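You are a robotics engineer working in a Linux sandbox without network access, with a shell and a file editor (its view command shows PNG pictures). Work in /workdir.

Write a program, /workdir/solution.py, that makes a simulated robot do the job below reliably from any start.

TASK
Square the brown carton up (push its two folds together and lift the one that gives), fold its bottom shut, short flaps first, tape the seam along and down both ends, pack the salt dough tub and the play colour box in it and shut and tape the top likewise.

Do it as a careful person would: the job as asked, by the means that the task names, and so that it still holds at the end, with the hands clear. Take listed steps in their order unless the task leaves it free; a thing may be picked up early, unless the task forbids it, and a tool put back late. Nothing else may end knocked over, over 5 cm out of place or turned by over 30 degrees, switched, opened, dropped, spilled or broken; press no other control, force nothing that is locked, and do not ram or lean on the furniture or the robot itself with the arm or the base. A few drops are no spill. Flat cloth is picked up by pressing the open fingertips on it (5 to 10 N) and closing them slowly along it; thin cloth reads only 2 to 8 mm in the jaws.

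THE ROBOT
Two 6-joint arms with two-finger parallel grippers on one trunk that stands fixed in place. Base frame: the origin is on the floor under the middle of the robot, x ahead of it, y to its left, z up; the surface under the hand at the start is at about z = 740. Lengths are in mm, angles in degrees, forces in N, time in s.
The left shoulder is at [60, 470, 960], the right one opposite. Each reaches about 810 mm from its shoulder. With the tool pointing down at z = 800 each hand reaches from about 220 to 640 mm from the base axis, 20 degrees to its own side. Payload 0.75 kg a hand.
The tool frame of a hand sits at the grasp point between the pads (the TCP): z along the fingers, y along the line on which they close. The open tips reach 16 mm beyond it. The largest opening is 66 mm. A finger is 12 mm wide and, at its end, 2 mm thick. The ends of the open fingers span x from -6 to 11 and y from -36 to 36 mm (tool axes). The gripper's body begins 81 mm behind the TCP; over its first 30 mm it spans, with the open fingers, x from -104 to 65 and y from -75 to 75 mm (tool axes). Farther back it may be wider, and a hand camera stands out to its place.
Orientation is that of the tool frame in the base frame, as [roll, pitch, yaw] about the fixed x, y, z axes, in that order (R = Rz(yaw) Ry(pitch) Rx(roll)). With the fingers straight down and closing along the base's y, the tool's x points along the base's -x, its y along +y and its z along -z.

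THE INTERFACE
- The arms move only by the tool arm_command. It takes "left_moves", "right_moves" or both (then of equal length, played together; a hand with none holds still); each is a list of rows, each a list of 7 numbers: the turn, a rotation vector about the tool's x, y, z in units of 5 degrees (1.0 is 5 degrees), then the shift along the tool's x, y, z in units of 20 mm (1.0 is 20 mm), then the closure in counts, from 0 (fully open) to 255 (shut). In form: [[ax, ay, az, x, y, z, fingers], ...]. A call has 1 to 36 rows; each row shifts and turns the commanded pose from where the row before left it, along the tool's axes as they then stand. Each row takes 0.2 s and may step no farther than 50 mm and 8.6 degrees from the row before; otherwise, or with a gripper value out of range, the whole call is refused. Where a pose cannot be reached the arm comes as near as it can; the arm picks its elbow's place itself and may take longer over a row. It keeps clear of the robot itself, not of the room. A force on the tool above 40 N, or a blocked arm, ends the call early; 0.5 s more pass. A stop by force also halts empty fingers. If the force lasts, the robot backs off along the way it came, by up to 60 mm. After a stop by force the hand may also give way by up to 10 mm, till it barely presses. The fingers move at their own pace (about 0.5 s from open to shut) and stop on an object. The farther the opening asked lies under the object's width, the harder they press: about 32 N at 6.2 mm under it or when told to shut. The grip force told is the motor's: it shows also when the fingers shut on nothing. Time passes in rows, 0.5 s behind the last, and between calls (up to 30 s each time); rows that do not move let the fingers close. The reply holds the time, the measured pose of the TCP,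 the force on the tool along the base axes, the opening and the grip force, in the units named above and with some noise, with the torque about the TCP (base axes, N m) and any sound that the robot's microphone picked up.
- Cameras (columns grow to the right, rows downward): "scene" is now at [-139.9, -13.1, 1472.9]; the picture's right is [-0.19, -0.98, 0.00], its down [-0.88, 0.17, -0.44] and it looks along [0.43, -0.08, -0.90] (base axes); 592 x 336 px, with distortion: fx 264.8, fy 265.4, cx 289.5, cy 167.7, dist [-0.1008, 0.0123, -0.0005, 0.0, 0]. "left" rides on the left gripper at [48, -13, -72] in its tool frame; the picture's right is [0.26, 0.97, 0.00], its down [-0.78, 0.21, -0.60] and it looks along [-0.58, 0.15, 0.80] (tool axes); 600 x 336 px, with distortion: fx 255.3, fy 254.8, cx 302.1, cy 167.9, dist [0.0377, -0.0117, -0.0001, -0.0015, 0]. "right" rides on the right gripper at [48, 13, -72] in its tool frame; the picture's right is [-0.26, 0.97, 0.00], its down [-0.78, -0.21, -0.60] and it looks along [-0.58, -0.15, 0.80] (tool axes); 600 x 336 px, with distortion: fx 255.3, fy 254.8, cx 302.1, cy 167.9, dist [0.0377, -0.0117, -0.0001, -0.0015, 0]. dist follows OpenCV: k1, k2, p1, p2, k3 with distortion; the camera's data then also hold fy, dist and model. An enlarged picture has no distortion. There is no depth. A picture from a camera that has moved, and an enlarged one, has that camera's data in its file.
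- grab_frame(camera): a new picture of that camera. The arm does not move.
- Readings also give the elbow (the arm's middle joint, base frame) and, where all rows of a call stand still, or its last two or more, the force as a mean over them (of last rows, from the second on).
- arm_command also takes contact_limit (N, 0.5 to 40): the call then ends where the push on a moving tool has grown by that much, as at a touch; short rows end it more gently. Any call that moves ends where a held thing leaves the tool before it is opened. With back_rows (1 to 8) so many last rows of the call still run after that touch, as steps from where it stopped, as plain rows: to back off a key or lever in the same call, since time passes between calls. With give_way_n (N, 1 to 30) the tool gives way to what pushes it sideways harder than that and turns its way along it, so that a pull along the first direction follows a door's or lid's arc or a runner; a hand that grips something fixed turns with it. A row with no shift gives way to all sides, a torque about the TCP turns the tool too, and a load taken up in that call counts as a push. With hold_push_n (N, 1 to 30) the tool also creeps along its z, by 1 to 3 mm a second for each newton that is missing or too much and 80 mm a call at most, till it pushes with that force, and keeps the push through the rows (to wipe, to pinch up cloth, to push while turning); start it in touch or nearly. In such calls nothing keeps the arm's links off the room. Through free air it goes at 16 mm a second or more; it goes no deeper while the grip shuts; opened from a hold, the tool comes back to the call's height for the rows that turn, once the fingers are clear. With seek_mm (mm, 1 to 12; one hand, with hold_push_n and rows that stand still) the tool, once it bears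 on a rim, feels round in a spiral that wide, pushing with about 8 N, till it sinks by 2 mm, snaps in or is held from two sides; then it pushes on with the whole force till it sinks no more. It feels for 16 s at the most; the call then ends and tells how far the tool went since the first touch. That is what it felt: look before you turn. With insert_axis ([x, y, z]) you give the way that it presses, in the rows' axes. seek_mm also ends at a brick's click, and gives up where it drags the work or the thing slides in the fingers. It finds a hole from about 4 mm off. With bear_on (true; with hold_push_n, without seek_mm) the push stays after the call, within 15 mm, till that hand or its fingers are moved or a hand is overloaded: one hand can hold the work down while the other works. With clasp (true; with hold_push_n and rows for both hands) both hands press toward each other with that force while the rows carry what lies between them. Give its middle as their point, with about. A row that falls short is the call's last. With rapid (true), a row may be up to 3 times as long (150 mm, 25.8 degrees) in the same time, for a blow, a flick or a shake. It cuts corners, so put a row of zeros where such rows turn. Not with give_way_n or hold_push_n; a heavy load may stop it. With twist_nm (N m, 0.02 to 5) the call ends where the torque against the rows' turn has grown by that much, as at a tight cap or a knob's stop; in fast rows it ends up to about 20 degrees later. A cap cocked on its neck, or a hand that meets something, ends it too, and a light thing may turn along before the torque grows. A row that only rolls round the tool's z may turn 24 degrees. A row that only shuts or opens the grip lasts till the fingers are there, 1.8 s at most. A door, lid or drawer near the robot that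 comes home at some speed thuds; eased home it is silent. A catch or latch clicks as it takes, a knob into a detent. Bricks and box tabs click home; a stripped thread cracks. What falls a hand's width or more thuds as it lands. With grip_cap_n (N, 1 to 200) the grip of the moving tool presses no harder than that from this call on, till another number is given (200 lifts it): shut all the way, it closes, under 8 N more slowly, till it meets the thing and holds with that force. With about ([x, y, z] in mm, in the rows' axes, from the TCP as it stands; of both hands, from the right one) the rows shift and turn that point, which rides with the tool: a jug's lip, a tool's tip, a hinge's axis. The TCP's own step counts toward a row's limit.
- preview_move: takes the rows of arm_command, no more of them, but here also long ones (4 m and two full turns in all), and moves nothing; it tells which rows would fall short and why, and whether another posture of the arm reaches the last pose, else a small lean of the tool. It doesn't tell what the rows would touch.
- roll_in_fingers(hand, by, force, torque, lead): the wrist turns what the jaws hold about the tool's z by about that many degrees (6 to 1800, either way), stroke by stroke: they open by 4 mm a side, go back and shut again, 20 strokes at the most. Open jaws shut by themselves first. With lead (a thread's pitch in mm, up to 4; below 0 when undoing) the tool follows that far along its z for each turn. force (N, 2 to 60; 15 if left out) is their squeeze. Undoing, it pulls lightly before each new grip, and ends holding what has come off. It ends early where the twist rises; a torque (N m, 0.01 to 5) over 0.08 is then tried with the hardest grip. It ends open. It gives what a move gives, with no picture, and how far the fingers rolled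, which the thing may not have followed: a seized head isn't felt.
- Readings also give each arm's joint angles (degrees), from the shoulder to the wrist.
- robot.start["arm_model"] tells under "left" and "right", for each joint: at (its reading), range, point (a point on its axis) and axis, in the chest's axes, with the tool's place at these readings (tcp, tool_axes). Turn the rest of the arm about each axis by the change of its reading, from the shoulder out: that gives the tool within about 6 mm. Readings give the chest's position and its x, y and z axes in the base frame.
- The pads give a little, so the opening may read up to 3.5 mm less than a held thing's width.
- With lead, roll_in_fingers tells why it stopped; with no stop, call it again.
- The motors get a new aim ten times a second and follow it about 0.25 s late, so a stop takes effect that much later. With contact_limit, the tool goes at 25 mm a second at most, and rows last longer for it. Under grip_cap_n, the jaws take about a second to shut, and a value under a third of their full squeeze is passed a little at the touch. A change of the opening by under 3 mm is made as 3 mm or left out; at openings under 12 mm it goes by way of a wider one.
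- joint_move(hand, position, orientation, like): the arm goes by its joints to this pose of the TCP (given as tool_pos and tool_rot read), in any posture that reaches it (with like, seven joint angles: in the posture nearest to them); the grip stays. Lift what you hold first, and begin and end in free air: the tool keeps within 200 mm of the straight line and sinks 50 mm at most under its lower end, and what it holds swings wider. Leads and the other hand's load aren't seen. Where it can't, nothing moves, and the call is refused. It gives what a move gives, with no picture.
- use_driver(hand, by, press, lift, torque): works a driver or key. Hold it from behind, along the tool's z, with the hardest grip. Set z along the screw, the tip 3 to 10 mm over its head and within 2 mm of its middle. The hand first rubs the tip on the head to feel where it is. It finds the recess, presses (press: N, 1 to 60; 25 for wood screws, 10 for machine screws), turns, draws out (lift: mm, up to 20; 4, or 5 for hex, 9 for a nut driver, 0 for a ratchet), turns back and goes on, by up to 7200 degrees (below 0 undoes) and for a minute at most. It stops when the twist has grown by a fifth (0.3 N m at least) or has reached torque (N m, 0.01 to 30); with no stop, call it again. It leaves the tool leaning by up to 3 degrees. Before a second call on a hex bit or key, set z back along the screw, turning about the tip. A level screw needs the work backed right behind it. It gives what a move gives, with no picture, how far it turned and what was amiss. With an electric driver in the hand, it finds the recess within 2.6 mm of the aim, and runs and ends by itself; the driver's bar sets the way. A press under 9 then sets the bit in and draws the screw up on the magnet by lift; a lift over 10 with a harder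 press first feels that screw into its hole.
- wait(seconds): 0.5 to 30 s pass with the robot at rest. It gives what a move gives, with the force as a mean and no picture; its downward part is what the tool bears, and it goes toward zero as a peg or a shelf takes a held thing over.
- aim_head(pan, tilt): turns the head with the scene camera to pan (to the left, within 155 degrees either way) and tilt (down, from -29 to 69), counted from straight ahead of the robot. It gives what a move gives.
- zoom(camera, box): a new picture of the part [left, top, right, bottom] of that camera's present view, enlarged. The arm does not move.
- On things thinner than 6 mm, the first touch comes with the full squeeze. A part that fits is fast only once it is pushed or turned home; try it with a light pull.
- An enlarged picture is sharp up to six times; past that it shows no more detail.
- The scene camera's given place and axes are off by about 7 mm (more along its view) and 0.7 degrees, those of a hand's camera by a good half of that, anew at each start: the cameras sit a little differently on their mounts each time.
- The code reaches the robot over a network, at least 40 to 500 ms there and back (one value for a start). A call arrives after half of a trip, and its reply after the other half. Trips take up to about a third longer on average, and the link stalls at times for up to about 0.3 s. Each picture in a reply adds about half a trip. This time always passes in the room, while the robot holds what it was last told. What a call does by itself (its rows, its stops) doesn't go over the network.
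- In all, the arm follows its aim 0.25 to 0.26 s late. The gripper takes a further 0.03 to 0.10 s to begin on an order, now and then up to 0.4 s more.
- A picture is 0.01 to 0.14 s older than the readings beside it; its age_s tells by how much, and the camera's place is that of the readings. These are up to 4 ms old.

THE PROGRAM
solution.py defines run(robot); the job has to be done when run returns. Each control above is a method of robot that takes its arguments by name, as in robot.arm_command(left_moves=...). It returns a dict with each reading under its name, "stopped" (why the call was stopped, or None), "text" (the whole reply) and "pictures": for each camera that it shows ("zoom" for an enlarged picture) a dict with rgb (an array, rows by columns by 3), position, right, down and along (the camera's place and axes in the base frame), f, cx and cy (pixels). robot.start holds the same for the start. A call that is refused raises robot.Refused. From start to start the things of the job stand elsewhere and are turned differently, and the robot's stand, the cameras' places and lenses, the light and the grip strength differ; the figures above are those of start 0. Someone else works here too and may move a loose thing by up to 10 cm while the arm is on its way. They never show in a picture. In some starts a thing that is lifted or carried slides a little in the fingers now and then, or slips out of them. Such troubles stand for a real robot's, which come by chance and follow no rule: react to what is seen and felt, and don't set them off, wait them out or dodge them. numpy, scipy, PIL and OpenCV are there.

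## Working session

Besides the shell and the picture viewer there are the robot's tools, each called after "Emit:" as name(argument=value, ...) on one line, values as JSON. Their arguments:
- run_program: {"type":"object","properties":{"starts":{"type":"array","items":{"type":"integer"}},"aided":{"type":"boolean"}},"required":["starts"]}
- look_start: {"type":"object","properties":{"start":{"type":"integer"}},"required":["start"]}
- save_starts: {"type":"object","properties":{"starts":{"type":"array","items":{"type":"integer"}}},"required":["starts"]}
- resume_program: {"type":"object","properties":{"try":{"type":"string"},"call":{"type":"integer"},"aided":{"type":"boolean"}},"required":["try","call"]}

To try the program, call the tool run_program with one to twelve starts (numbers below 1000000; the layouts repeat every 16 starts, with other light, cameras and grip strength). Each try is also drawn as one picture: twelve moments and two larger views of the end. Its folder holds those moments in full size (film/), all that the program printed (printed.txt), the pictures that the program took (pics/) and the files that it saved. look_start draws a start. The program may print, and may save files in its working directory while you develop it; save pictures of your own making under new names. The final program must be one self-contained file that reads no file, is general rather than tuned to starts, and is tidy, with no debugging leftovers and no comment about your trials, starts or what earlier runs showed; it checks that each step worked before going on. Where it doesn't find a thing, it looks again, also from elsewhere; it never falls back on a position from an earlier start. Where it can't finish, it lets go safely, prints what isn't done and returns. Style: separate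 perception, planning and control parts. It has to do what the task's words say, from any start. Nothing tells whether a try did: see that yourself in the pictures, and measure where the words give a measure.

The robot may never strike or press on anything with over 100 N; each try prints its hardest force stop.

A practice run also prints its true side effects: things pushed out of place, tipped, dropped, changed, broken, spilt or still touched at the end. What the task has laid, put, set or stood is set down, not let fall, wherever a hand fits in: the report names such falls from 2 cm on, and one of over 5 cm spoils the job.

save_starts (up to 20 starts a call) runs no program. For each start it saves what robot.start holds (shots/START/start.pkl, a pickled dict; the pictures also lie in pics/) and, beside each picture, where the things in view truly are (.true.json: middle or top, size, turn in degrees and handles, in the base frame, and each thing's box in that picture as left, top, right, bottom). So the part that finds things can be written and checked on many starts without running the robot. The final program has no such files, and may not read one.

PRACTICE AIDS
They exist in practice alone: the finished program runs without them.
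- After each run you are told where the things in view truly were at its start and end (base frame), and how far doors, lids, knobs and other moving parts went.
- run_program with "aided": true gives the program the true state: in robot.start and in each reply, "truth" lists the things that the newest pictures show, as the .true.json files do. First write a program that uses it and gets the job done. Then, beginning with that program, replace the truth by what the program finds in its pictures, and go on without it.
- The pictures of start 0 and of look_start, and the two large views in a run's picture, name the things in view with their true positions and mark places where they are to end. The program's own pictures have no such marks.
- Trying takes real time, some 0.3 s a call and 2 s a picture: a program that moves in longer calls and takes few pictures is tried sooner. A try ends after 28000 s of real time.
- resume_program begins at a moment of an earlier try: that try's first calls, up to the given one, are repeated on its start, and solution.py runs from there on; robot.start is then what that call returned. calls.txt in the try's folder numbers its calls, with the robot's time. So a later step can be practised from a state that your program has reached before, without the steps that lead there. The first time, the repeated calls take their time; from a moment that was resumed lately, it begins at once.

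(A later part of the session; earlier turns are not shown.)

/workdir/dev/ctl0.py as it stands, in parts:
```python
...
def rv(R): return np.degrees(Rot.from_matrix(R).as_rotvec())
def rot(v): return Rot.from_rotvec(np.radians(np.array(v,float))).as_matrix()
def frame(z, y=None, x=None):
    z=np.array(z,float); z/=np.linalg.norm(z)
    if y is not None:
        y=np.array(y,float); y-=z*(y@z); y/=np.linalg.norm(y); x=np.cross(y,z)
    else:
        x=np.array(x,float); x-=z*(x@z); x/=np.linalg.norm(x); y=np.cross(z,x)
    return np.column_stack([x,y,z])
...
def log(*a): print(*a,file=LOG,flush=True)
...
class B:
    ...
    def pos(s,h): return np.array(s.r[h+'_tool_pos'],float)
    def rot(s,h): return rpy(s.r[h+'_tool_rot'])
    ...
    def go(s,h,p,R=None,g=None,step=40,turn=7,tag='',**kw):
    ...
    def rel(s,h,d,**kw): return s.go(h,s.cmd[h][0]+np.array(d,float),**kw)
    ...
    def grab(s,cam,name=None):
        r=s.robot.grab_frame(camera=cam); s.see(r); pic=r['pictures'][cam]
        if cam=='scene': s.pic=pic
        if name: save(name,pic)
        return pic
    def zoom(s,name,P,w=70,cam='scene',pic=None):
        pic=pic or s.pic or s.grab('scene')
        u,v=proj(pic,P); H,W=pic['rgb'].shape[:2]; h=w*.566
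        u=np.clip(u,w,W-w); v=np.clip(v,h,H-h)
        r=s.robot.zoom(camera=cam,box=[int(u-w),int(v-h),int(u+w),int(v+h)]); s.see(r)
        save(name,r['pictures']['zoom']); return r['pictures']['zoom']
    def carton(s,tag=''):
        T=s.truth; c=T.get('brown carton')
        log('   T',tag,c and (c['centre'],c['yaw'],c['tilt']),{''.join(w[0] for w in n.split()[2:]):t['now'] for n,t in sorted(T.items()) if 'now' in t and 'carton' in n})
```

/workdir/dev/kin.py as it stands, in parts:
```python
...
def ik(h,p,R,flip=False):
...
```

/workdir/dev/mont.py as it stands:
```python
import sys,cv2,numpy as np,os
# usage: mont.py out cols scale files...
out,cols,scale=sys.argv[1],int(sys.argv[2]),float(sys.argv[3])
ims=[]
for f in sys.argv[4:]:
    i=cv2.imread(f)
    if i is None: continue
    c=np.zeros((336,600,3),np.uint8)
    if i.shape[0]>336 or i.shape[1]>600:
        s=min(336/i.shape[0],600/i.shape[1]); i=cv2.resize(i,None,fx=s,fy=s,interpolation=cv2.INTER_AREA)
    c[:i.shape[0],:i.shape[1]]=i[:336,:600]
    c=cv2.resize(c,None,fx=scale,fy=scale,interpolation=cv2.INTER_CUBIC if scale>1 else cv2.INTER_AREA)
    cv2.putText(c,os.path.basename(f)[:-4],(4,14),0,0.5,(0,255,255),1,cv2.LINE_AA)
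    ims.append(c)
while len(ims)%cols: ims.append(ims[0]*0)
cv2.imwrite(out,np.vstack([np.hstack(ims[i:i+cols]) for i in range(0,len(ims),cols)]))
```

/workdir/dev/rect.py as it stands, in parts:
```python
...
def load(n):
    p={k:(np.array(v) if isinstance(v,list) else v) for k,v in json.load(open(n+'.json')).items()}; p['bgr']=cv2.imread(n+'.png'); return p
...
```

```bash
cd /workdir; ls; cat dev/ctl0.py; cat dev/kin.py
```

```text
dev
pics
runs
shots
solution.py
start0
view
import numpy as np, cv2, json, time
from scipy.spatial.transform import Rotation as Rot
np.set_printoptions(precision=1,suppress=True,linewidth=200)
def rpy(r): return Rot.from_euler('xyz', r, degrees=True).as_matrix()
def torpy(R): return Rot.from_matrix(R).as_euler('xyz', degrees=True)
def rv(R): return np.degrees(Rot.from_matrix(R).as_rotvec())
def rot(v): return Rot.from_rotvec(np.radians(np.array(v,float))).as_matrix()
def frame(z, y=None, x=None):
    z=np.array(z,float); z/=np.linalg.norm(z)
    if y is not None:
        y=np.array(y,float); y-=z*(y@z); y/=np.linalg.norm(y); x=np.cross(y,z)
    else:
        x=np.array(x,float); x-=z*(x@z); x/=np.linalg.norm(x); y=np.cross(z,x)
    return np.column_stack([x,y,z])
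def rows(p0,R0,p1,R1,g,step=40,turn=7,n=None):
    d=np.array(p1)-p0; w=Rot.from_matrix(R0.T@R1).as_rotvec()
    n=n or int(max(1,np.ceil(np.linalg.norm(d)/step),np.ceil(np.degrees(np.linalg.norm(w))/turn)))
    out=[];R=R0.copy()
    for i in range(n):
        out.append([*(np.degrees(w)/n/5),*(R.T@d/n/20),g]); R=R@Rot.from_rotvec(w/n).as_matrix()
    return [[float(v) for v in r] for r in out]
def save(name,pic):
    cv2.imwrite(name+'.png',pic['rgb'][:,:,::-1])
    json.dump({k:(v.tolist() if hasattr(v,'tolist') else v) for k,v in pic.items() if k!='rgb'},open(name+'.json','w'))
LOG=open('log.txt','w'); RAW=open('raw.txt','w')
def log(*a): print(*a,file=LOG,flush=True)
D=frame([0,0,-1],y=[0,1,0])
def proj(pic,P):
    d=np.array(P,float)-pic['position']; x,y=(d@pic['right'])/(d@pic['along']),(d@pic['down'])/(d@pic['along'])
    k=pic.get('dist',[0]*5); r2=x*x+y*y; s=1+k[0]*r2+k[1]*r2*r2
    return pic['cx']+pic['f']*x*s,pic['cy']+pic.get('fy',pic['f'])*y*s
class B:
    def __init__(s,robot):
        s.robot=robot; s.r=robot.start; s.truth={}
        s.cmd={h:[s.pos(h),s.rot(h)] for h in('left','right')}
        s.g={h:(0 if s.r[h+'_opening']>60 else 255) for h in s.cmd}; s.pic=None; s.see(s.r)
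    def see(s,r):
        for t in r.get('truth',[]) or []: s.truth[t['name']]=t
    def pos(s,h): return np.array(s.r[h+'_tool_pos'],float)
    def rot(s,h): return rpy(s.r[h+'_tool_rot'])
    def report(s,hs,tag=''):
        if tag is None: return
        for h in hs:
            print(json.dumps(dict(h=h,p=s.cmd[h][0].tolist(),R=s.cmd[h][1].tolist(),q=s.r[h+'_joint angles'],F=s.r[h+'_wrist_force'],M=s.r[h+'_wrist_torque'],mp=s.r[h+'_tool_pos'],mr=s.r[h+'_tool_rot'],st=s.r['stopped'])),file=RAW,flush=True)
            log(f"{s.r['clock']:6.1f} {tag} {h[0]} cmd",s.cmd[h][0],'err',s.pos(h)-s.cmd[h][0],rv(s.rot(h)@s.cmd[h][1].T),'F',s.r[h+'_wrist_force'],'op',s.r[h+'_opening'],*[l[:110] for l in s.r['text'].split('\n') if not l.startswith(('left_','right_','clock','chest','head','right joints','left joints'))])
    def go(s,h,p,R=None,g=None,step=40,turn=7,tag='',**kw):
        R=s.cmd[h][1] if R is None else R
        if g is not None: s.g[h]=g
        rw=rows(*s.cmd[h],p,R,s.g[h],step,turn)
        for i in range(0,len(rw),36):
            s.r=s.robot.arm_command(**{h+'_moves':rw[i:i+36]},**kw); s.see(s.r)
        p0=s.cmd[h][0]; s.cmd[h]=[np.array(p,float),R]
        if s.r['stopped']:
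            if 'measured one' in s.r['stopped']: s.cmd={k:[s.pos(k),s.rot(k)] if k==h else s.cmd[k] for k in s.cmd}
            else:
                d=np.array(p,float)-p0; d/=np.linalg.norm(d); s.cmd[h][0]=p0+d*((s.pos(h)-p0)@d)
        s.report([h],tag)
        return s.r
    def rel(s,h,d,**kw): return s.go(h,s.cmd[h][0]+np.array(d,float),**kw)
    def both(s,L,Rr,tag='',**kw):
        mv={}
        for h,path in(('left',L),('right',Rr)):
            rw=[]
            for p,R in path:
                rw+=rows(*s.cmd[h],p,R,s.g[h],n=1); s.cmd[h]=[np.array(p,float),R]
            mv[h+'_moves']=rw
        s.r=s.robot.arm_command(**mv,**kw); s.see(s.r); s.report(['left','right'],tag)
    def grab(s,cam,name=None):
        r=s.robot.grab_frame(camera=cam); s.see(r); pic=r['pictures'][cam]
        if cam=='scene': s.pic=pic
        if name: save(name,pic)
        return pic
    def zoom(s,name,P,w=70,cam='scene',pic=None):
        pic=pic or s.pic or s.grab('scene')
        u,v=proj(pic,P); H,W=pic['rgb'].shape[:2]; h=w*.566
        u=np.clip(u,w,W-w); v=np.clip(v,h,H-h)
        r=s.robot.zoom(camera=cam,box=[int(u-w),int(v-h),int(u+w),int(v+h)]); s.see(r)
        save(name,r['pictures']['zoom']); return r['pictures']['zoom']
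    def carton(s,tag=''):
        T=s.truth; c=T.get('brown carton')
        log('   T',tag,c and (c['centre'],c['yaw'],c['tilt']),{''.join(w[0] for w in n.split()[2:]):t['now'] for n,t in sorted(T.items()) if 'now' in t and 'carton' in n})
SH={'left':np.array([60.,470,960]),'right':np.array([60.,-470,960])}
UP,FORE,HAND,BEND=305.9,300.,199.7,np.radians(11.23)
QLO=np.radians([-175,-104,2,-175,-105,-175]); QHI=np.radians([175,70,178,175,126,175])
def Rz(a): c,s=np.cos(a),np.sin(a); return np.array([[c,-s,0],[s,c,0],[0,0,1]])
def Ry(a): c,s=np.cos(a),np.sin(a); return np.array([[c,0,s],[0,1,0],[-s,0,c]])
def jq(h,a):
    q=np.radians([a[0],a[1],a[3],a[4],a[5],a[6]])
    return q*np.array([-1,1,1,-1,1,-1]) if h=='left' else q
def fk(h,q):
    R1=Rz(q[0]); o=SH[h]; R2=R1@Ry(q[1]); e=o+R2@np.array([UP*np.sin(BEND),0,UP*np.cos(BEND)])
    R3=R2@Ry(q[2]); w=e+R3[:,2]*FORE; R4=R3@Rz(q[3]); R5=R4@Ry(q[4]); R6=R5@Rz(q[5]); p=w+R6[:,2]*HAND
    ax=[R1[:,2],R1[:,1],R2[:,1],R3[:,2],R4[:,1],R5[:,2]]; at=[o,o,e,w,w,w]
    J=np.array([np.r_[np.cross(a,p-c)/1000,a] for a,c in zip(ax,at)]).T
    return p,R6,J,e,w
def ik(h,p,R,flip=False):
    w=np.array(p,float)-R[:,2]*HAND-SH[h]; q0=np.arctan2(w[1],w[0]); r=np.hypot(w[0],w[1]); d=np.linalg.norm(w)
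    c=(d*d-UP*UP-FORE*FORE)/(2*UP*FORE)
    if abs(c)>1: return None
    el=np.arccos(c); q1=np.arctan2(r,w[2])-np.arctan2(FORE*np.sin(el),UP+FORE*np.cos(el))-BEND; q2=el+BEND
    M=(Rz(q0)@Ry(q1+q2)).T@R
    q4=np.arccos(np.clip(M[2,2],-1,1)); q3=np.arctan2(M[1,2],M[0,2]); q5=np.arctan2(M[2,1],-M[2,0])
    if flip: q4=-q4; q3-=np.pi*np.sign(q3); q5-=np.pi*np.sign(q5)
    return np.array([q0,q1,q2,q3,q4,q5])
```

View /workdir/start0/pics/000_scene.png

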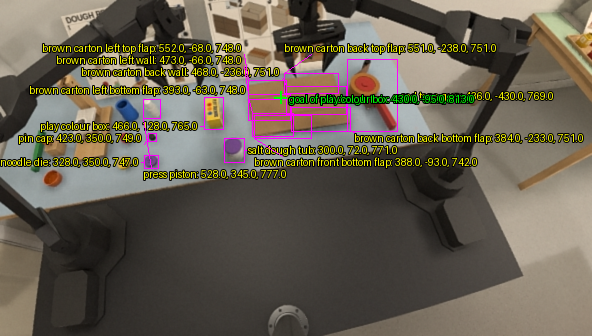

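```bash
cd /workdir; ls shots/12 shots/12/pics; python3 -c "
import json
t=json.load(open('shots/12/pics/000_scene.true.json'))
for e in (t if isinstance(t,list) else t.get('things',t)): print(e)
"; ls runs; ls runs/011_start12; tail -60 solution.py
```

```text
shots/12:
pics
start.pkl

shots/12/pics:
000_left.json
000_left.png
000_left.true.json
000_right.json
000_right.png
000_right.true.json
000_scene.json
000_scene.png
000_scene.true.json
{'name': 'brown carton', 'centre': [403.0, 5.0, 742.0], 'size': [200.0, 96.0, 4.0], 'yaw': -90.0, 'tilt': 0, 'foot_top_z': [740.0, 743.0]}
{'name': 'salt dough tub', 'centre': [442.0, 196.0, 771.0], 'size': [56.0, 56.0, 63.0], 'yaw': 13.0, 'tilt': 0, 'foot_top_z': [740.0, 803.0], 'box': [180, 173, 201, 195]}
{'name': 'brown carton inside', 'top': [361.0, 5.0, 813.0], 'size': [188.0, 128.0], 'yaw': -90.0}
{'name': 'play colour box', 'centre': [466.0, 296.0, 765.0], 'size': [95.0, 45.0, 50.0], 'yaw': -91.0, 'tilt': 0, 'foot_top_z': [740.0, 790.0], 'box': [145, 174, 179, 197]}
{'name': 'brown carton back bottom flap', 'centre': [319.0, -135.0, 751.0], 'handles': [[292.0, -167.0, 751.0]], 'moves': 'turns', 'axis': [0.0, -1.0, 0.0], 'pivot': [355.0, -135.0, 751.0], 'now': 0.0, 'shut_open': [90.0, 0.0], 'box': [265, 186, 328, 216]}
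{'name': 'brown carton back wall', 'centre': [403.0, -135.0, 751.0], 'moves': 'turns', 'axis': [-1.0, 0.0, 0.0], 'pivot': [403.0, -235.0, 749.0], 'now': 178.0, 'shut_open': [90.0, 0.0], 'box': [259, 164, 324, 197]}
{'name': 'brown carton front bottom flap', 'centre': [319.0, 5.0, 742.0], 'handles': [[292.0, 37.0, 742.0]], 'moves': 'turns', 'axis': [0.0, 1.0, 0.0], 'pivot': [355.0, 5.0, 742.0], 'now': 0.0, 'shut_open': [90.0, 0.0], 'box': [224, 198, 286, 226]}
{'name': 'brown carton left bottom flap', 'centre': [323.0, 35.0, 748.0], 'handles': [[296.0, 13.0, 749.0]], 'moves': 'turns', 'axis': [0.0, -1.0, 0.03], 'pivot': [359.0, 35.0, 748.0], 'now': 0.0, 'shut_open': [90.0, 0.0], 'box': [223, 196, 267, 225]}
{'name': 'brown carton back top flap', 'centre': [487.0, -135.0, 751.0], 'handles': [[514.0, -135.0, 751.0]], 'moves': 'turns', 'axis': [0.0, 1.0, 0.0], 'pivot': [451.0, -135.0, 751.0], 'now': 0.0, 'shut_open': [90.0, 0.0], 'box': [257, 150, 314, 174]}
{'name': 'brown carton left wall', 'centre': [403.0, 35.0, 748.0], 'moves': 'turns', 'axis': [-1.0, 0.0, 0.0], 'pivot': [403.0, -35.0, 749.0], 'now': 2.0, 'shut_open': [90.0, 0.0], 'box': [220, 175, 264, 205]}
{'name': 'brown carton front top flap', 'centre': [487.0, 5.0, 742.0], 'handles': [[514.0, 5.0, 742.0]], 'moves': 'turns', 'axis': [0.0, -1.0, 0.0], 'pivot': [451.0, 5.0, 742.0], 'now': 0.0, 'shut_open': [90.0, 0.0]}
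{'name': 'brown carton left top flap', 'centre': [483.0, 35.0, 748.0], 'handles': [[510.0, 35.0, 748.0]], 'moves': 'turns', 'axis': [0.0, 1.0, -0.03], 'pivot': [447.0, 35.0, 748.0], 'now': 0.0, 'shut_open': [90.0, 0.0], 'box': [219, 160, 258, 183]}
{'name': 'pin cap', 'centre': [423.0, 450.0, 749.0], 'size': [22.0, 22.0, 18.0], 'yaw': 90.0, 'tilt': 0, 'foot_top_z': [740.0, 758.0], 'box': [114, 202, 123, 211]}
{'name': 'press piston', 'centre': [528.0, 445.0, 777.0], 'size': [35.0, 35.0, 75.0], 'yaw': 90.0, 'tilt': 0, 'foot_top_z': [740.0, 815.0], 'box': [112, 168, 129, 186]}
{'name': 'noodle die', 'centre': [328.0, 450.0, 747.0], 'size': [43.0, 43.0, 15.0], 'yaw': 90.0, 'tilt': 0, 'foot_top_z': [740.0, 755.0], 'box': [105, 225, 121, 239]}
{'name': 'red tape gun', 'centre': [442.0, -371.0, 769.0], 'size': [307.0, 125.0, 58.0], 'yaw': 10.0, 'tilt': 0, 'foot_top_z': [740.0, 798.0], 'handles': [[353.0, -404.0, 769.0]], 'box': [329, 120, 383, 190]}
002_start1
003_start0
004_start0
005_start0
006_start12
007_start12
008_start12
009_start12
010_start12
011_start12
calls.txt
film
film.png
log.txt
pics
printed.txt
raw.txt
solution.py
        r=s.robot.zoom(camera=cam,box=[int(u-w),int(v-h),int(u+w),int(v+h)]); s.see(r)
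        save(name,r['pictures']['zoom']); return r['pictures']['zoom']
    def carton(s,tag=''):
        T=s.truth; c=T.get('brown carton')
        log('   T',tag,c and (c['centre'],c['yaw'],c['tilt']),{''.join(w[0] for w in n.split()[2:]):t['now'] for n,t in sorted(T.items()) if 'now' in t and 'carton' in n})
SH={'left':np.array([60.,470,960]),'right':np.array([60.,-470,960])}
UP,FORE,HAND,BEND=305.9,300.,199.7,np.radians(11.23)
QLO=np.radians([-175,-104,2,-175,-105,-175]); QHI=np.radians([175,70,178,175,126,175])
def Rz(a): c,s=np.cos(a),np.sin(a); return np.array([[c,-s,0],[s,c,0],[0,0,1]])
def Ry(a): c,s=np.cos(a),np.sin(a); return np.array([[c,0,s],[0,1,0],[-s,0,c]])
def jq(h,a):
    q=np.radians([a[0],a[1],a[3],a[4],a[5],a[6]])
    return q*np.array([-1,1,1,-1,1,-1]) if h=='left' else q
def fk(h,q):
    R1=Rz(q[0]); o=SH[h]; R2=R1@Ry(q[1]); e=o+R2@np.array([UP*np.sin(BEND),0,UP*np.cos(BEND)])
    R3=R2@Ry(q[2]); w=e+R3[:,2]*FORE; R4=R3@Rz(q[3]); R5=R4@Ry(q[4]); R6=R5@Rz(q[5]); p=w+R6[:,2]*HAND
    ax=[R1[:,2],R1[:,1],R2[:,1],R3[:,2],R4[:,1],R5[:,2]]; at=[o,o,e,w,w,w]
    J=np.array([np.r_[np.cross(a,p-c)/1000,a] for a,c in zip(ax,at)]).T
    return p,R6,J,e,w
def ik(h,p,R,flip=False):
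    w=np.array(p,float)-R[:,2]*HAND-SH[h]; q0=np.arctan2(w[1],w[0]); r=np.hypot(w[0],w[1]); d=np.linalg.norm(w)
    c=(d*d-UP*UP-FORE*FORE)/(2*UP*FORE)
    if abs(c)>1: return None
    el=np.arccos(c); q1=np.arctan2(r,w[2])-np.arctan2(FORE*np.sin(el),UP+FORE*np.cos(el))-BEND; q2=el+BEND
    M=(Rz(q0)@Ry(q1+q2)).T@R
    q4=np.arccos(np.clip(M[2,2],-1,1)); q3=np.arctan2(M[1,2],M[0,2]); q5=np.arctan2(M[2,1],-M[2,0])
    if flip: q4=-q4; q3-=np.pi*np.sign(q3); q5-=np.pi*np.sign(q5)
    return np.array([q0,q1,q2,q3,q4,q5])
def run(robot):
    b=B(robot); rng=np.random.default_rng(1)
    for h,s in (('left',1),('right',-1)):
        p=np.array([350,s*220,1000.])
        b.r=robot.joint_move(hand=h,position=p.tolist(),orientation=[180,0,180]); b.cmd[h]=[p,D]; b.report([h],'jm')
    for i in range(45):
        path={}
        for h,s in (('left',1),('right',-1)):
            while 1:
                if i%3==0:
                    p=rng.uniform([280,130,900],[520,330,1120])*[1,s,1]; R=rot([-s*rng.uniform(-10,50),rng.uniform(-25,25),0])@rot([0,0,rng.uniform(-60,60)])@D
                else:
                    p=b.cmd[h][0]+rng.normal(size=3)*15; R=rot(rng.normal(size=3)*3)@b.cmd[h][1]
                q=ik(h,p,R)
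                if q is not None and (q>QLO+.15).all() and (q<QHI-.15).all() and q[2]>.6 and q[4]>.35: break
            n=18 if i%3==0 else 4
            p0,R0=b.cmd[h]; w=rv(R0.T@R)
            path[h]=[(p0+(p-p0)*t,R0@rot(w*t)) for t in np.linspace(0,1,n+1)[1:]]
        b.both(path['left'],path['right'],tag='id')
    log('----')
    b.go('right',[280,-330,900],D,g=255)
    b.go('right',[280,-300,790],D,g=255)
    r=robot.arm_command(right_moves=[[0,0,0,0,0,0,255]]*10,hold_push_n=3); b.r=r; b.report(['right'],'hp3')
    b.rel('right',(0,0,0)); b.rel('right',(0,0,20)); b.rel('right',(0,0,-10))
    r=robot.arm_command(right_moves=[[0,0,0,0,0,0,255]]*2,hold_push_n=8,bear_on=True); b.r=r; b.report(['right'],'hp8')
    b.r=robot.wait(seconds=2); b.report(['right'],'w')
    b.rel('right',(0,0,0)); b.rel('right',(0,0,20)); b.rel('right',(0,0,-10))
    r=robot.arm_command(right_moves=[[0,0,0,0,0,0,255]]*10,hold_push_n=8); b.r=r; b.report(['right'],'hp8')
    b.r=robot.wait(seconds=2); b.report(['right'],'w')
    b.rel('right',(0,0,20)); b.rel('right',(0,0,-10))
    for d in ([-30,0,0],[0,30,0],[0,0,-40]): log(robot.preview_move(right_moves=[[0,0,0,*d,255]])['text'])
    b.rel('right',(0,0,100))
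```

```bash
cd /workdir; cat >> dev/ctl0.py <<'EOF'
    def tip(s,h,t): return s.pos(h)+s.rot(h)@np.array(t,float)
    def put(s,h,P,R=None,t=(0,0,16),n=2,tag='',tol=1.0,**kw):
        R=s.cmd[h][1] if R is None else R; P=np.array(P,float)
        s.go(h,P-R@np.array(t,float),R,tag=None,**kw)
        for i in range(n):
            e=P-s.tip(h,t)
            if np.abs(e).max()<tol: break
            s.rel(h,e,tag=None)
        s.show(h,t,tag)
    def show(s,h,t,tag=''):
        if tag is not None: log(f"{s.r['clock']:6.1f} {tag} {h[0]} tip",s.tip(h,t),'err',s.pos(h)-s.cmd[h][0],rv(s.rot(h)@s.cmd[h][1].T),'F',s.r[h+'_wrist_force'],'op',s.r[h+'_opening'],s.r['stopped'] or '',*[l[:110] for l in s.r['text'].split('\n') if not l.startswith(('left_','right_','clock','chest','head','right joints','left joints'))])
    def down(s,h,t=(0,0,16),step=3,lag=3,maxd=60,d=(0,0,-1),tag='touch'):
        d=np.array(d,float); miss=0; moving=False
        for i in range(int(maxd/step)):
            z=s.tip(h,t)@d; s.rel(h,d*step,tag=None); dz=s.tip(h,t)@d-z
            if dz>.6*step: moving=True; miss=0
            elif moving or i*step>14: miss+=step-dz
            if miss>lag: break
        s.show(h,t,tag); return s.tip(h,t)
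    def look(s,name,P,w=60,tag=''):
        s.zoom(name,P,w); s.carton(tag or name)
EOF
cat dev/ctl0.py dev/kin.py > solution.py; cat >> solution.py <<'EOF'
def run(robot):
    b=B(robot); b.grab('scene'); b.carton('start')
    C=[370,-70,750]
    a=np.radians(32); RL=frame([np.sin(a),0,-np.cos(a)],y=[1,0,0])
    log(RL, np.degrees(ik('left',[270,-10,770],RL)))
    b.go('right',[330,-330,950],D,g=255)
    b.go('left',[270,-10,900],RL,g=255)
    b.put('left',[268,-10,760],RL,tag='above')
    z0=b.down('left')[2]
    b.look('a',[290,-10,745],40)
    b.put('left',[268,-10,z0+14],n=0); 
    b.put('left',[272,-10,z0+6],n=4,tag='h')
    for x in (278,284,290,294):
        b.put('left',[x,-10,z0+6],n=0,tag=None) if 0 else None
        e=np.array([x,-10,z0+6])-b.tip('left',(0,0,16)); b.rel('left',e,tag=None); b.show('left',(0,0,16),'adv')
    b.look('b',[290,-10,745],40)
    b.down('left',step=2,lag=5)
    b.look('c',[290,-10,745],40)
    # right: open hand, lower finger under C
    a=np.radians(55); RR=frame([0,np.sin(a),-np.cos(a)],y=[0,1,1]); t=(0,-35,16)
    log(RR, np.degrees(ik('right',[340,-260,780],RR)))
    b.go('right',[335,-270,880],RR,g=0)
    b.put('right',[335,-255,760],RR,t=t,tag='above')
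    z1=b.down('right',t=t,lag=2)[2]
    b.look('d',C,80)
    for i in range(8):
        e=np.array([335,-252+i*4,z1])-b.tip('right',t); e[1]=4; e[2]=min(e[2],0)*.5;  b.rel('right',e,tag=None); b.show('right',t,'in')
        if i%2: b.look('e%d'%i,C,80)
    for i in range(12):
        b.rel('right',(0,1+i*.5,6),tag=None); b.show('right',t,'up')
        if i%2: b.look('f%d'%i,C,80)
EOF
```

```text
(no output)
```

Emit:
run_program(starts=[12], aided=true)

```text
start 12: the program ran to its end; ended at 63 s after 84 calls; force stops 0; side effects: parcel back bottom is still touched; parcel right bottom is still touched; picture: runs/012_start12/film.png
truly, at the start (base frame, mm): brown carton middle [403.0, 5.0, 742.0], turned -90.0 degrees; salt dough tub middle [442.0, 196.0, 771.0], turned 13.0 degrees; brown carton inside top [361.0, 5.0, 813.0], turned -90.0 degrees; play colour box middle [466.0, 296.0, 765.0], turned -91.0 degrees; brown carton back bottom flap middle [319.0, -135.0, 751.0], turned to 0.0 degrees (shut 90.0, open 0.0); brown carton back wall middle [403.0, -135.0, 751.0], turned to 178.0 degrees (shut 90.0, open 0.0); brown carton front bottom flap middle [319.0, 5.0, 742.0], turned to 0.0 degrees (shut 90.0, open 0.0); brown carton left bottom flap middle [323.0, 35.0, 748.0], turned to 0.0 degrees (shut 90.0, open 0.0); brown carton back top flap middle [487.0, -135.0, 751.0], turned to 0.0 degrees (shut 90.0, open 0.0); brown carton left wall middle [403.0, 35.0, 748.0], turned to 2.0 degrees (shut 90.0, open 0.0); brown carton front top flap middle [487.0, 5.0, 742.0], turned to 0.0 degrees (shut 90.0, open 0.0); brown carton left top flap middle [483.0, 35.0, 748.0], turned to 0.0 degrees (shut 90.0, open 0.0); pin cap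 middle [423.0, 450.0, 749.0], turned 90.0 degrees; press piston middle [528.0, 445.0, 777.0], turned 90.0 degrees; noodle die middle [328.0, 450.0, 747.0], turned 90.0 degrees; red tape gun middle [442.0, -371.0, 769.0], turned 10.0 degrees
truly, at the end (base frame, mm): brown carton middle [409.0, 35.0, 761.0], turned -93.0 degrees; salt dough tub middle [442.0, 196.0, 771.0], turned 13.0 degrees; brown carton inside top [366.0, 50.0, 831.0], turned -93.0 degrees; play colour box middle [466.0, 296.0, 765.0], turned -91.0 degrees; brown carton right bottom flap middle [321.0, -128.0, 793.0], turned to -0.9 degrees (shut 90.0, open 0.0); brown carton back bottom flap middle [318.0, -97.0, 793.0], turned to 1.4 degrees (shut 90.0, open 0.0); brown carton left bottom flap middle [331.0, 70.0, 760.0], turned to 0.0 degrees (shut 90.0, open 0.0); brown carton right wall middle [400.0, -132.0, 794.0], turned to 2.0 degrees (shut 90.0, open 0.0); brown carton back wall middle [402.0, -101.0, 795.0], turned to 178.0 degrees (shut 90.0, open 0.0); brown carton left wall middle [410.0, 66.0, 761.0], turned to 2.0 degrees (shut 90.0, open 0.0); brown carton right top flap middle [480.0, -135.0, 795.0], turned to -0.0 degrees (shut 90.0, open 0.0); brown carton back top flap middle [486.0, -105.0, 796.0], turned to 0.0 degrees (shut 90.0, open 0.0); brown carton front top flap middle [493.0, 31.0, 762.0], turned to 0.0 degrees (shut 90.0, open 0.0); brown carton left top flap middle [490.0, 62.0, 763.0], turned to 0.0 degrees (shut 90.0, open 0.0); red tape gun middle [442.0, -371.0, 769.0], turned 10.0 degrees; carton leaflet middle [767.0, -65.0, 873.0], turned -90.0 degrees
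truly, parts that move: brown carton back bottom flap turns from 90 (shut) to 0 (open) degrees: 0 at the start, 0 to 1.4 on the way, 1.4 at the end; brown carton back wall turns from 90 (shut) to 0 (open) degrees: 178 at the start, 178 to 178 on the way, 178 at the end; brown carton front bottom flap turns from 90 (shut) to 0 (open) degrees: 0 at the start, 0 to 0.4 on the way, 0.4 at the end; brown carton left bottom flap turns from 90 (shut) to 0 (open) degrees: 0 at the start, 0 to 0 on the way, 0 at the end; brown carton back top flap turns from 90 (shut) to 0 (open) degrees: 0 at the start, 0 to 0 on the way, 0 at the end; brown carton left wall turns from 90 (shut) to 0 (open) degrees: 2 at the start, 2 to 2 on the way, 2 at the end; brown carton front top flap turns from 90 (shut) to 0 (open) degrees: 0 at the start, 0 to 0 on the way, 0 at the end; brown carton left top flap turns from 90 (shut) to 0 (open) degrees: 0 at the start, 0 to 0 on the way, 0 at the end
```

```bash
cd /workdir; cut -c1-230 runs/012_start12/log.txt; cd runs/012_start12; python3 ../../dev/mont.py ../../view/m.png 3 1 a.png b.png c.png e7.png f1.png f7.png
```

```text
   T start ([403.0, 5.0, 742.0], -90.0, 0) {'bbf': 0.0, 'btf': 0.0, 'bw': 178.0, 'fbf': 0.0, 'ftf': 0.0, 'lbf': 0.0, 'ltf': 0.0, 'lw': 2.0}
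[[-0.   0.8  0.5]
 [ 1.   0.   0. ]
 [ 0.   0.5 -0.8]] [-77.8  45.8  82.8  41.1  51.9 -14. ]
   1.9  r cmd [ 330. -330.  950.] err [ 0.8  3.2 -1. ] [0.2 0.4 0.2] F [6.2, 5.2, 0.8] op 0.0
   5.3  l cmd [270. -10. 900.] err [ 1.6  3.6 -1.1] [ 0.7 -0.2  0.6] F [-2.2, 11.6, 0.7] op 0.0
   8.2 above l tip [277.1 -10.4 798.1] err [ 27.5  -1.4 114.9] [ 0.1 -0.6  0.1] F [0.7, -0.1, 3.0] op 0.0  left hand out of reach, approached as far as the arm can: row 1 (row 1: the arm would meet the robot's body; s
  13.6 touch l tip [276.1  -9.7 796.8] err [ 26.5  -0.8 134.6] [ 0.2 -0.5  0.1] F [0.1, -1.0, 3.1] op 0.0 
   T a ([403.0, 5.0, 742.0], -90.0, 0) {'bbf': 0.0, 'btf': 0.0, 'bw': 178.0, 'fbf': 0.0, 'ftf': 0.0, 'lbf': 0.0, 'ltf': 0.0, 'lw': 2.0}
  15.1  l tip [287.2  -7.8 928.9] err [ 19.2   1.8 118. ] [ 1.9 -0.2 -0.1] F [-0.4, -0.2, -4.6] op 0.0 
  18.1 h l tip [272.4 -10.4 802. ] err [ 26.4  -0.7 135.7] [ 0.1 -0.6  0.1] F [0.9, -2.0, 3.9] op 0.0 
  18.8 adv l tip [273.   -9.9 801.3] err [ 21.4  -0.7 134.2] [ 0.2 -0.6  0.1] F [-1.2, 3.6, 2.9] op 0.0 
  19.6 adv l tip [285.2  -6.5 800.5] err [ 22.6   2.7 131.9] [ 0.6 -0.5  0.2] F [-1.8, 10.5, 2.0] op 0.0 
  20.4 adv l tip [289.3 -11.5 802.2] err [ 21.9   1.3 131.3] [ 0.5 -0.5 -0.1] F [-2.9, 11.0, 1.9] op 0.0 
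  21.2 adv l tip [293.8  -9.8 802.5] err [ 21.7   1.4 131. ] [ 0.6 -0.5  0.1] F [-3.2, 8.7, 0.9] op 0.0 
   T b ([403.0, 5.0, 742.0], -90.0, 0) {'bbf': 0.0, 'btf': 0.0, 'bw': 178.0, 'fbf': 0.0, 'ftf': 0.0, 'lbf': 0.0, 'ltf': 0.0, 'lw': 2.0, 'rbf': -0.0}
  33.8 touch l tip [296.4 -11.2 779.9] err [ 24.3   0.1 140.4] [ 0.5 -0.5 -0.1] F [-0.7, 3.0, 3.6] op 0.0 
   T c ([403.0, 5.0, 742.0], -90.0, 0) {'bbf': 0.0, 'btf': 0.0, 'bw': 178.0, 'fbf': 0.0, 'ftf': 0.0, 'lbf': 0.0, 'ltf': 0.0, 'lw': 2.0, 'rbf': -0.0}
[[-1.   0.   0. ]
 [ 0.   0.6  0.8]
 [ 0.   0.8 -0.6]] [  9.4  31.5 133.8  88.9  53.9 -71.9]
  36.1  r cmd [ 335. -270.  880.] err [0.  3.8 4.3] [ 0.3 -0.6  0.8] F [1.0, 0.5, 3.1] op 66.0
  38.8 above r tip [ 334.9 -253.5  759.1] err [-2.5  4.8  3.1] [0.6 0.1 0.3] F [-5.2, -0.1, 2.9] op 66.0 
  45.8 touch r tip [ 335.2 -254.1  735.4] err [-2.   3.8  6.5] [1.1 0.3 0.2] F [-6.5, -4.2, 13.4] op 65.0 
   T d ([403.0, 5.0, 742.0], -90.0, 0) {'bbf': 0.0, 'btf': 0.0, 'bw': 178.0, 'fbf': 0.0, 'ftf': 0.0, 'lbf': 0.0, 'ltf': 0.0, 'lw': 2.0, 'rbf': -0.0}
  46.7 in r tip [ 336.6 -253.5  735.3] err [-0.4  0.4  6.4] [ 1.2  0.3 -0.2] F [-7.0, -8.2, 14.0] op 64.8 
  47.5 in r tip [ 338.5 -252.1  735.5] err [ 3.1 -2.3  6.6] [ 1.3  0.2 -0.9] F [-5.7, -9.8, 14.6] op 64.8 
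   T e1 ([403.0, 5.0, 742.0], -90.0, 0) {'bbf': 0.0, 'btf': 0.0, 'bw': 178.0, 'fbf': 0.0, 'ftf': 0.0, 'lbf': 0.0, 'ltf': 0.0, 'lw': 2.0, 'rbf': -0.0}
  48.4 in r tip [ 340.8 -249.5  735.4] err [ 8.7 -3.7  6.5] [ 1.3 -0.1 -1.6] F [-1.2, -10.2, 9.9] op 64.8 
  49.2 in r tip [ 341.1 -248.1  735.5] err [14.6 -6.3  6.6] [ 1.4 -0.6 -2.4] F [1.8, -10.0, 10.3] op 64.8 
   T e3 ([403.0, 5.0, 742.0], -90.0, 0) {'bbf': 0.0, 'btf': 0.0, 'bw': 178.0, 'fbf': 0.0, 'ftf': 0.0, 'lbf': 0.0, 'ltf': 0.0, 'lw': 2.0, 'rbf': -0.0}
  50.0 in r tip [ 339.8 -244.9  735.8] err [19.2 -7.1  7. ] [ 1.3 -1.1 -3. ] F [5.5, -13.2, 9.0] op 65.3 
  50.8 in r tip [ 335.6 -240.   735.9] err [19.7 -6.2  7.3] [ 1.3 -1.2 -3.1] F [7.8, -3.7, 0.8] op 65.0 
   T e5 ([403.0, 5.0, 742.0], -90.0, 0) {'bbf': 0.0, 'btf': 0.0, 'bw': 178.0, 'fbf': 0.0, 'ftf': 0.0, 'lbf': 0.0, 'ltf': 0.0, 'lw': 2.0, 'rbf': -0.0}
  51.7 in r tip [ 332.6 -235.5  736. ] err [17.4 -5.7  7.6] [ 1.3 -1.1 -2.8] F [4.2, -9.3, 9.0] op 64.8 
  52.5 in r tip [ 332.  -233.7  735.9] err [14.6 -7.9  7.8] [ 1.3 -0.7 -2.9] F [-2.1, -12.9, 12.3] op 64.8 
   T e7 ([403.0, 5.0, 742.0], -90.0, 0) {'bbf': 0.0, 'btf': 0.0, 'bw': 178.0, 'fbf': 0.0, 'ftf': 0.0, 'lbf': 0.0, 'ltf': 0.0, 'lw': 2.0, 'rbf': -0.0}
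  53.4 up r tip [ 327.7 -229.8  736.2] err [10.6 -4.7  2. ] [ 0.8 -0.2 -2.1] F [3.0, -1.7, -4.9] op 65.8 
  54.2 up r tip [ 319.  -221.4  739. ] err [ 2.   2.4 -1.2] [ 0.6  0.3 -0.3] F [3.0, 0.3, -8.7] op 66.0 
   T f1 ([403.0, 6.0, 742.0], -90.0, 0) {'bbf': 0.0, 'btf': 0.0, 'bw': 178.0, 'fbf': -0.0, 'ftf': 0.0, 'lbf': 0.0, 'ltf': 0.0, 'lw': 2.0, 'rbf': -0.0}
  55.1 up r tip [ 319.9 -220.2  744.4] err [ 2.9  1.6 -1.8] [ 0.5  0.3 -0.4] F [3.4, -0.5, -8.5] op 66.0 
  55.8 up r tip [ 319.6 -217.2  750.8] err [ 2.6  2.1 -1.4] [ 0.5  0.3 -0.3] F [4.8, 0.4, -8.2] op 66.0 
   T f3 ([404.0, 10.0, 746.0], -90.0, 2) {'bbf': 0.0, 'btf': 0.0, 'bw': 178.0, 'fbf': -0.0, 'ftf': 0.0, 'lbf': 0.0, 'ltf': 0.0, 'lw': 2.0, 'rbf': -0.0}
  56.8 up r tip [ 319.  -214.7  756.3] err [ 2.   1.6 -1.9] [ 0.5  0.3 -0.3] F [5.3, 0.7, -8.5] op 66.0 
  57.5 up r tip [ 318.8 -211.8  762.1] err [ 1.9  1.1 -2.1] [ 0.4  0.4 -0.4] F [3.5, 0.9, -7.9] op 66.0 
   T f5 ([405.0, 15.0, 750.0], -91.0, 4) {'bbf': 0.0, 'btf': 0.0, 'bw': 178.0, 'fbf': -0.0, 'ftf': 0.0, 'lbf': 0.0, 'ltf': 0.0, 'lw': 2.0, 'rbf': -0.0}
  58.4 up r tip [ 317.6 -207.7  768. ] err [ 0.8  1.2 -2.2] [ 0.4  0.5 -0.3] F [2.8, -0.1, -6.9] op 66.0 
  59.2 up r tip [ 316.8 -204.6  773.8] err [ 0.1 -0.1 -2.4] [ 0.3  0.7 -0.3] F [1.4, -1.1, -6.7] op 66.0 
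   T f7 ([406.0, 21.0, 753.0], -92.0, 6) {'bbf': 0.0, 'btf': 0.0, 'bw': 178.0, 'fbf': -0.0, 'ftf': 0.0, 'lbf': 0.0, 'ltf': 0.0, 'lw': 2.0, 'rbf': -0.0}
  60.1 up r tip [ 315.  -200.   778.7] err [-1.6 -0.5 -3.5] [ 0.2  0.8 -0.3] F [-0.5, -0.9, -7.1] op 66.0 
  60.9 up r tip [ 313.6 -195.3  784. ] err [-2.9 -1.2 -4.2] [ 0.1  1.  -0.3] F [-1.3, -1.3, -7.2] op 66.0 
   T f9 ([407.0, 28.0, 756.0], -93.0, 8) {'bbf': 0.0, 'btf': 0.0, 'bw': 178.0, 'fbf': -0.0, 'ftf': 0.0, 'lbf': 0.0, 'ltf': 0.0, 'lw': 2.0, 'rbf': -0.0}
  61.7 up r tip [ 314.4 -189.2  790.1] err [-2.1 -1.  -4.2] [ 0.   1.  -0.3] F [-0.8, -2.7, -7.1] op 66.0 
  62.5 up r tip [ 315.6 -185.8  794.7] err [-0.8 -3.9 -5.6] [-0.3  1.1 -0.7] F [-2.0, -3.6, -7.7] op 66.0 
   T f11 ([409.0, 35.0, 761.0], -93.0, 11) {'bbf': 1.4, 'btf': 0.0, 'bw': 178.0, 'fbf': 0.4, 'ftf': 0.0, 'lbf': 0.0, 'ltf': 0.0, 'lw': 2.0, 'rbf': -0.0}
```

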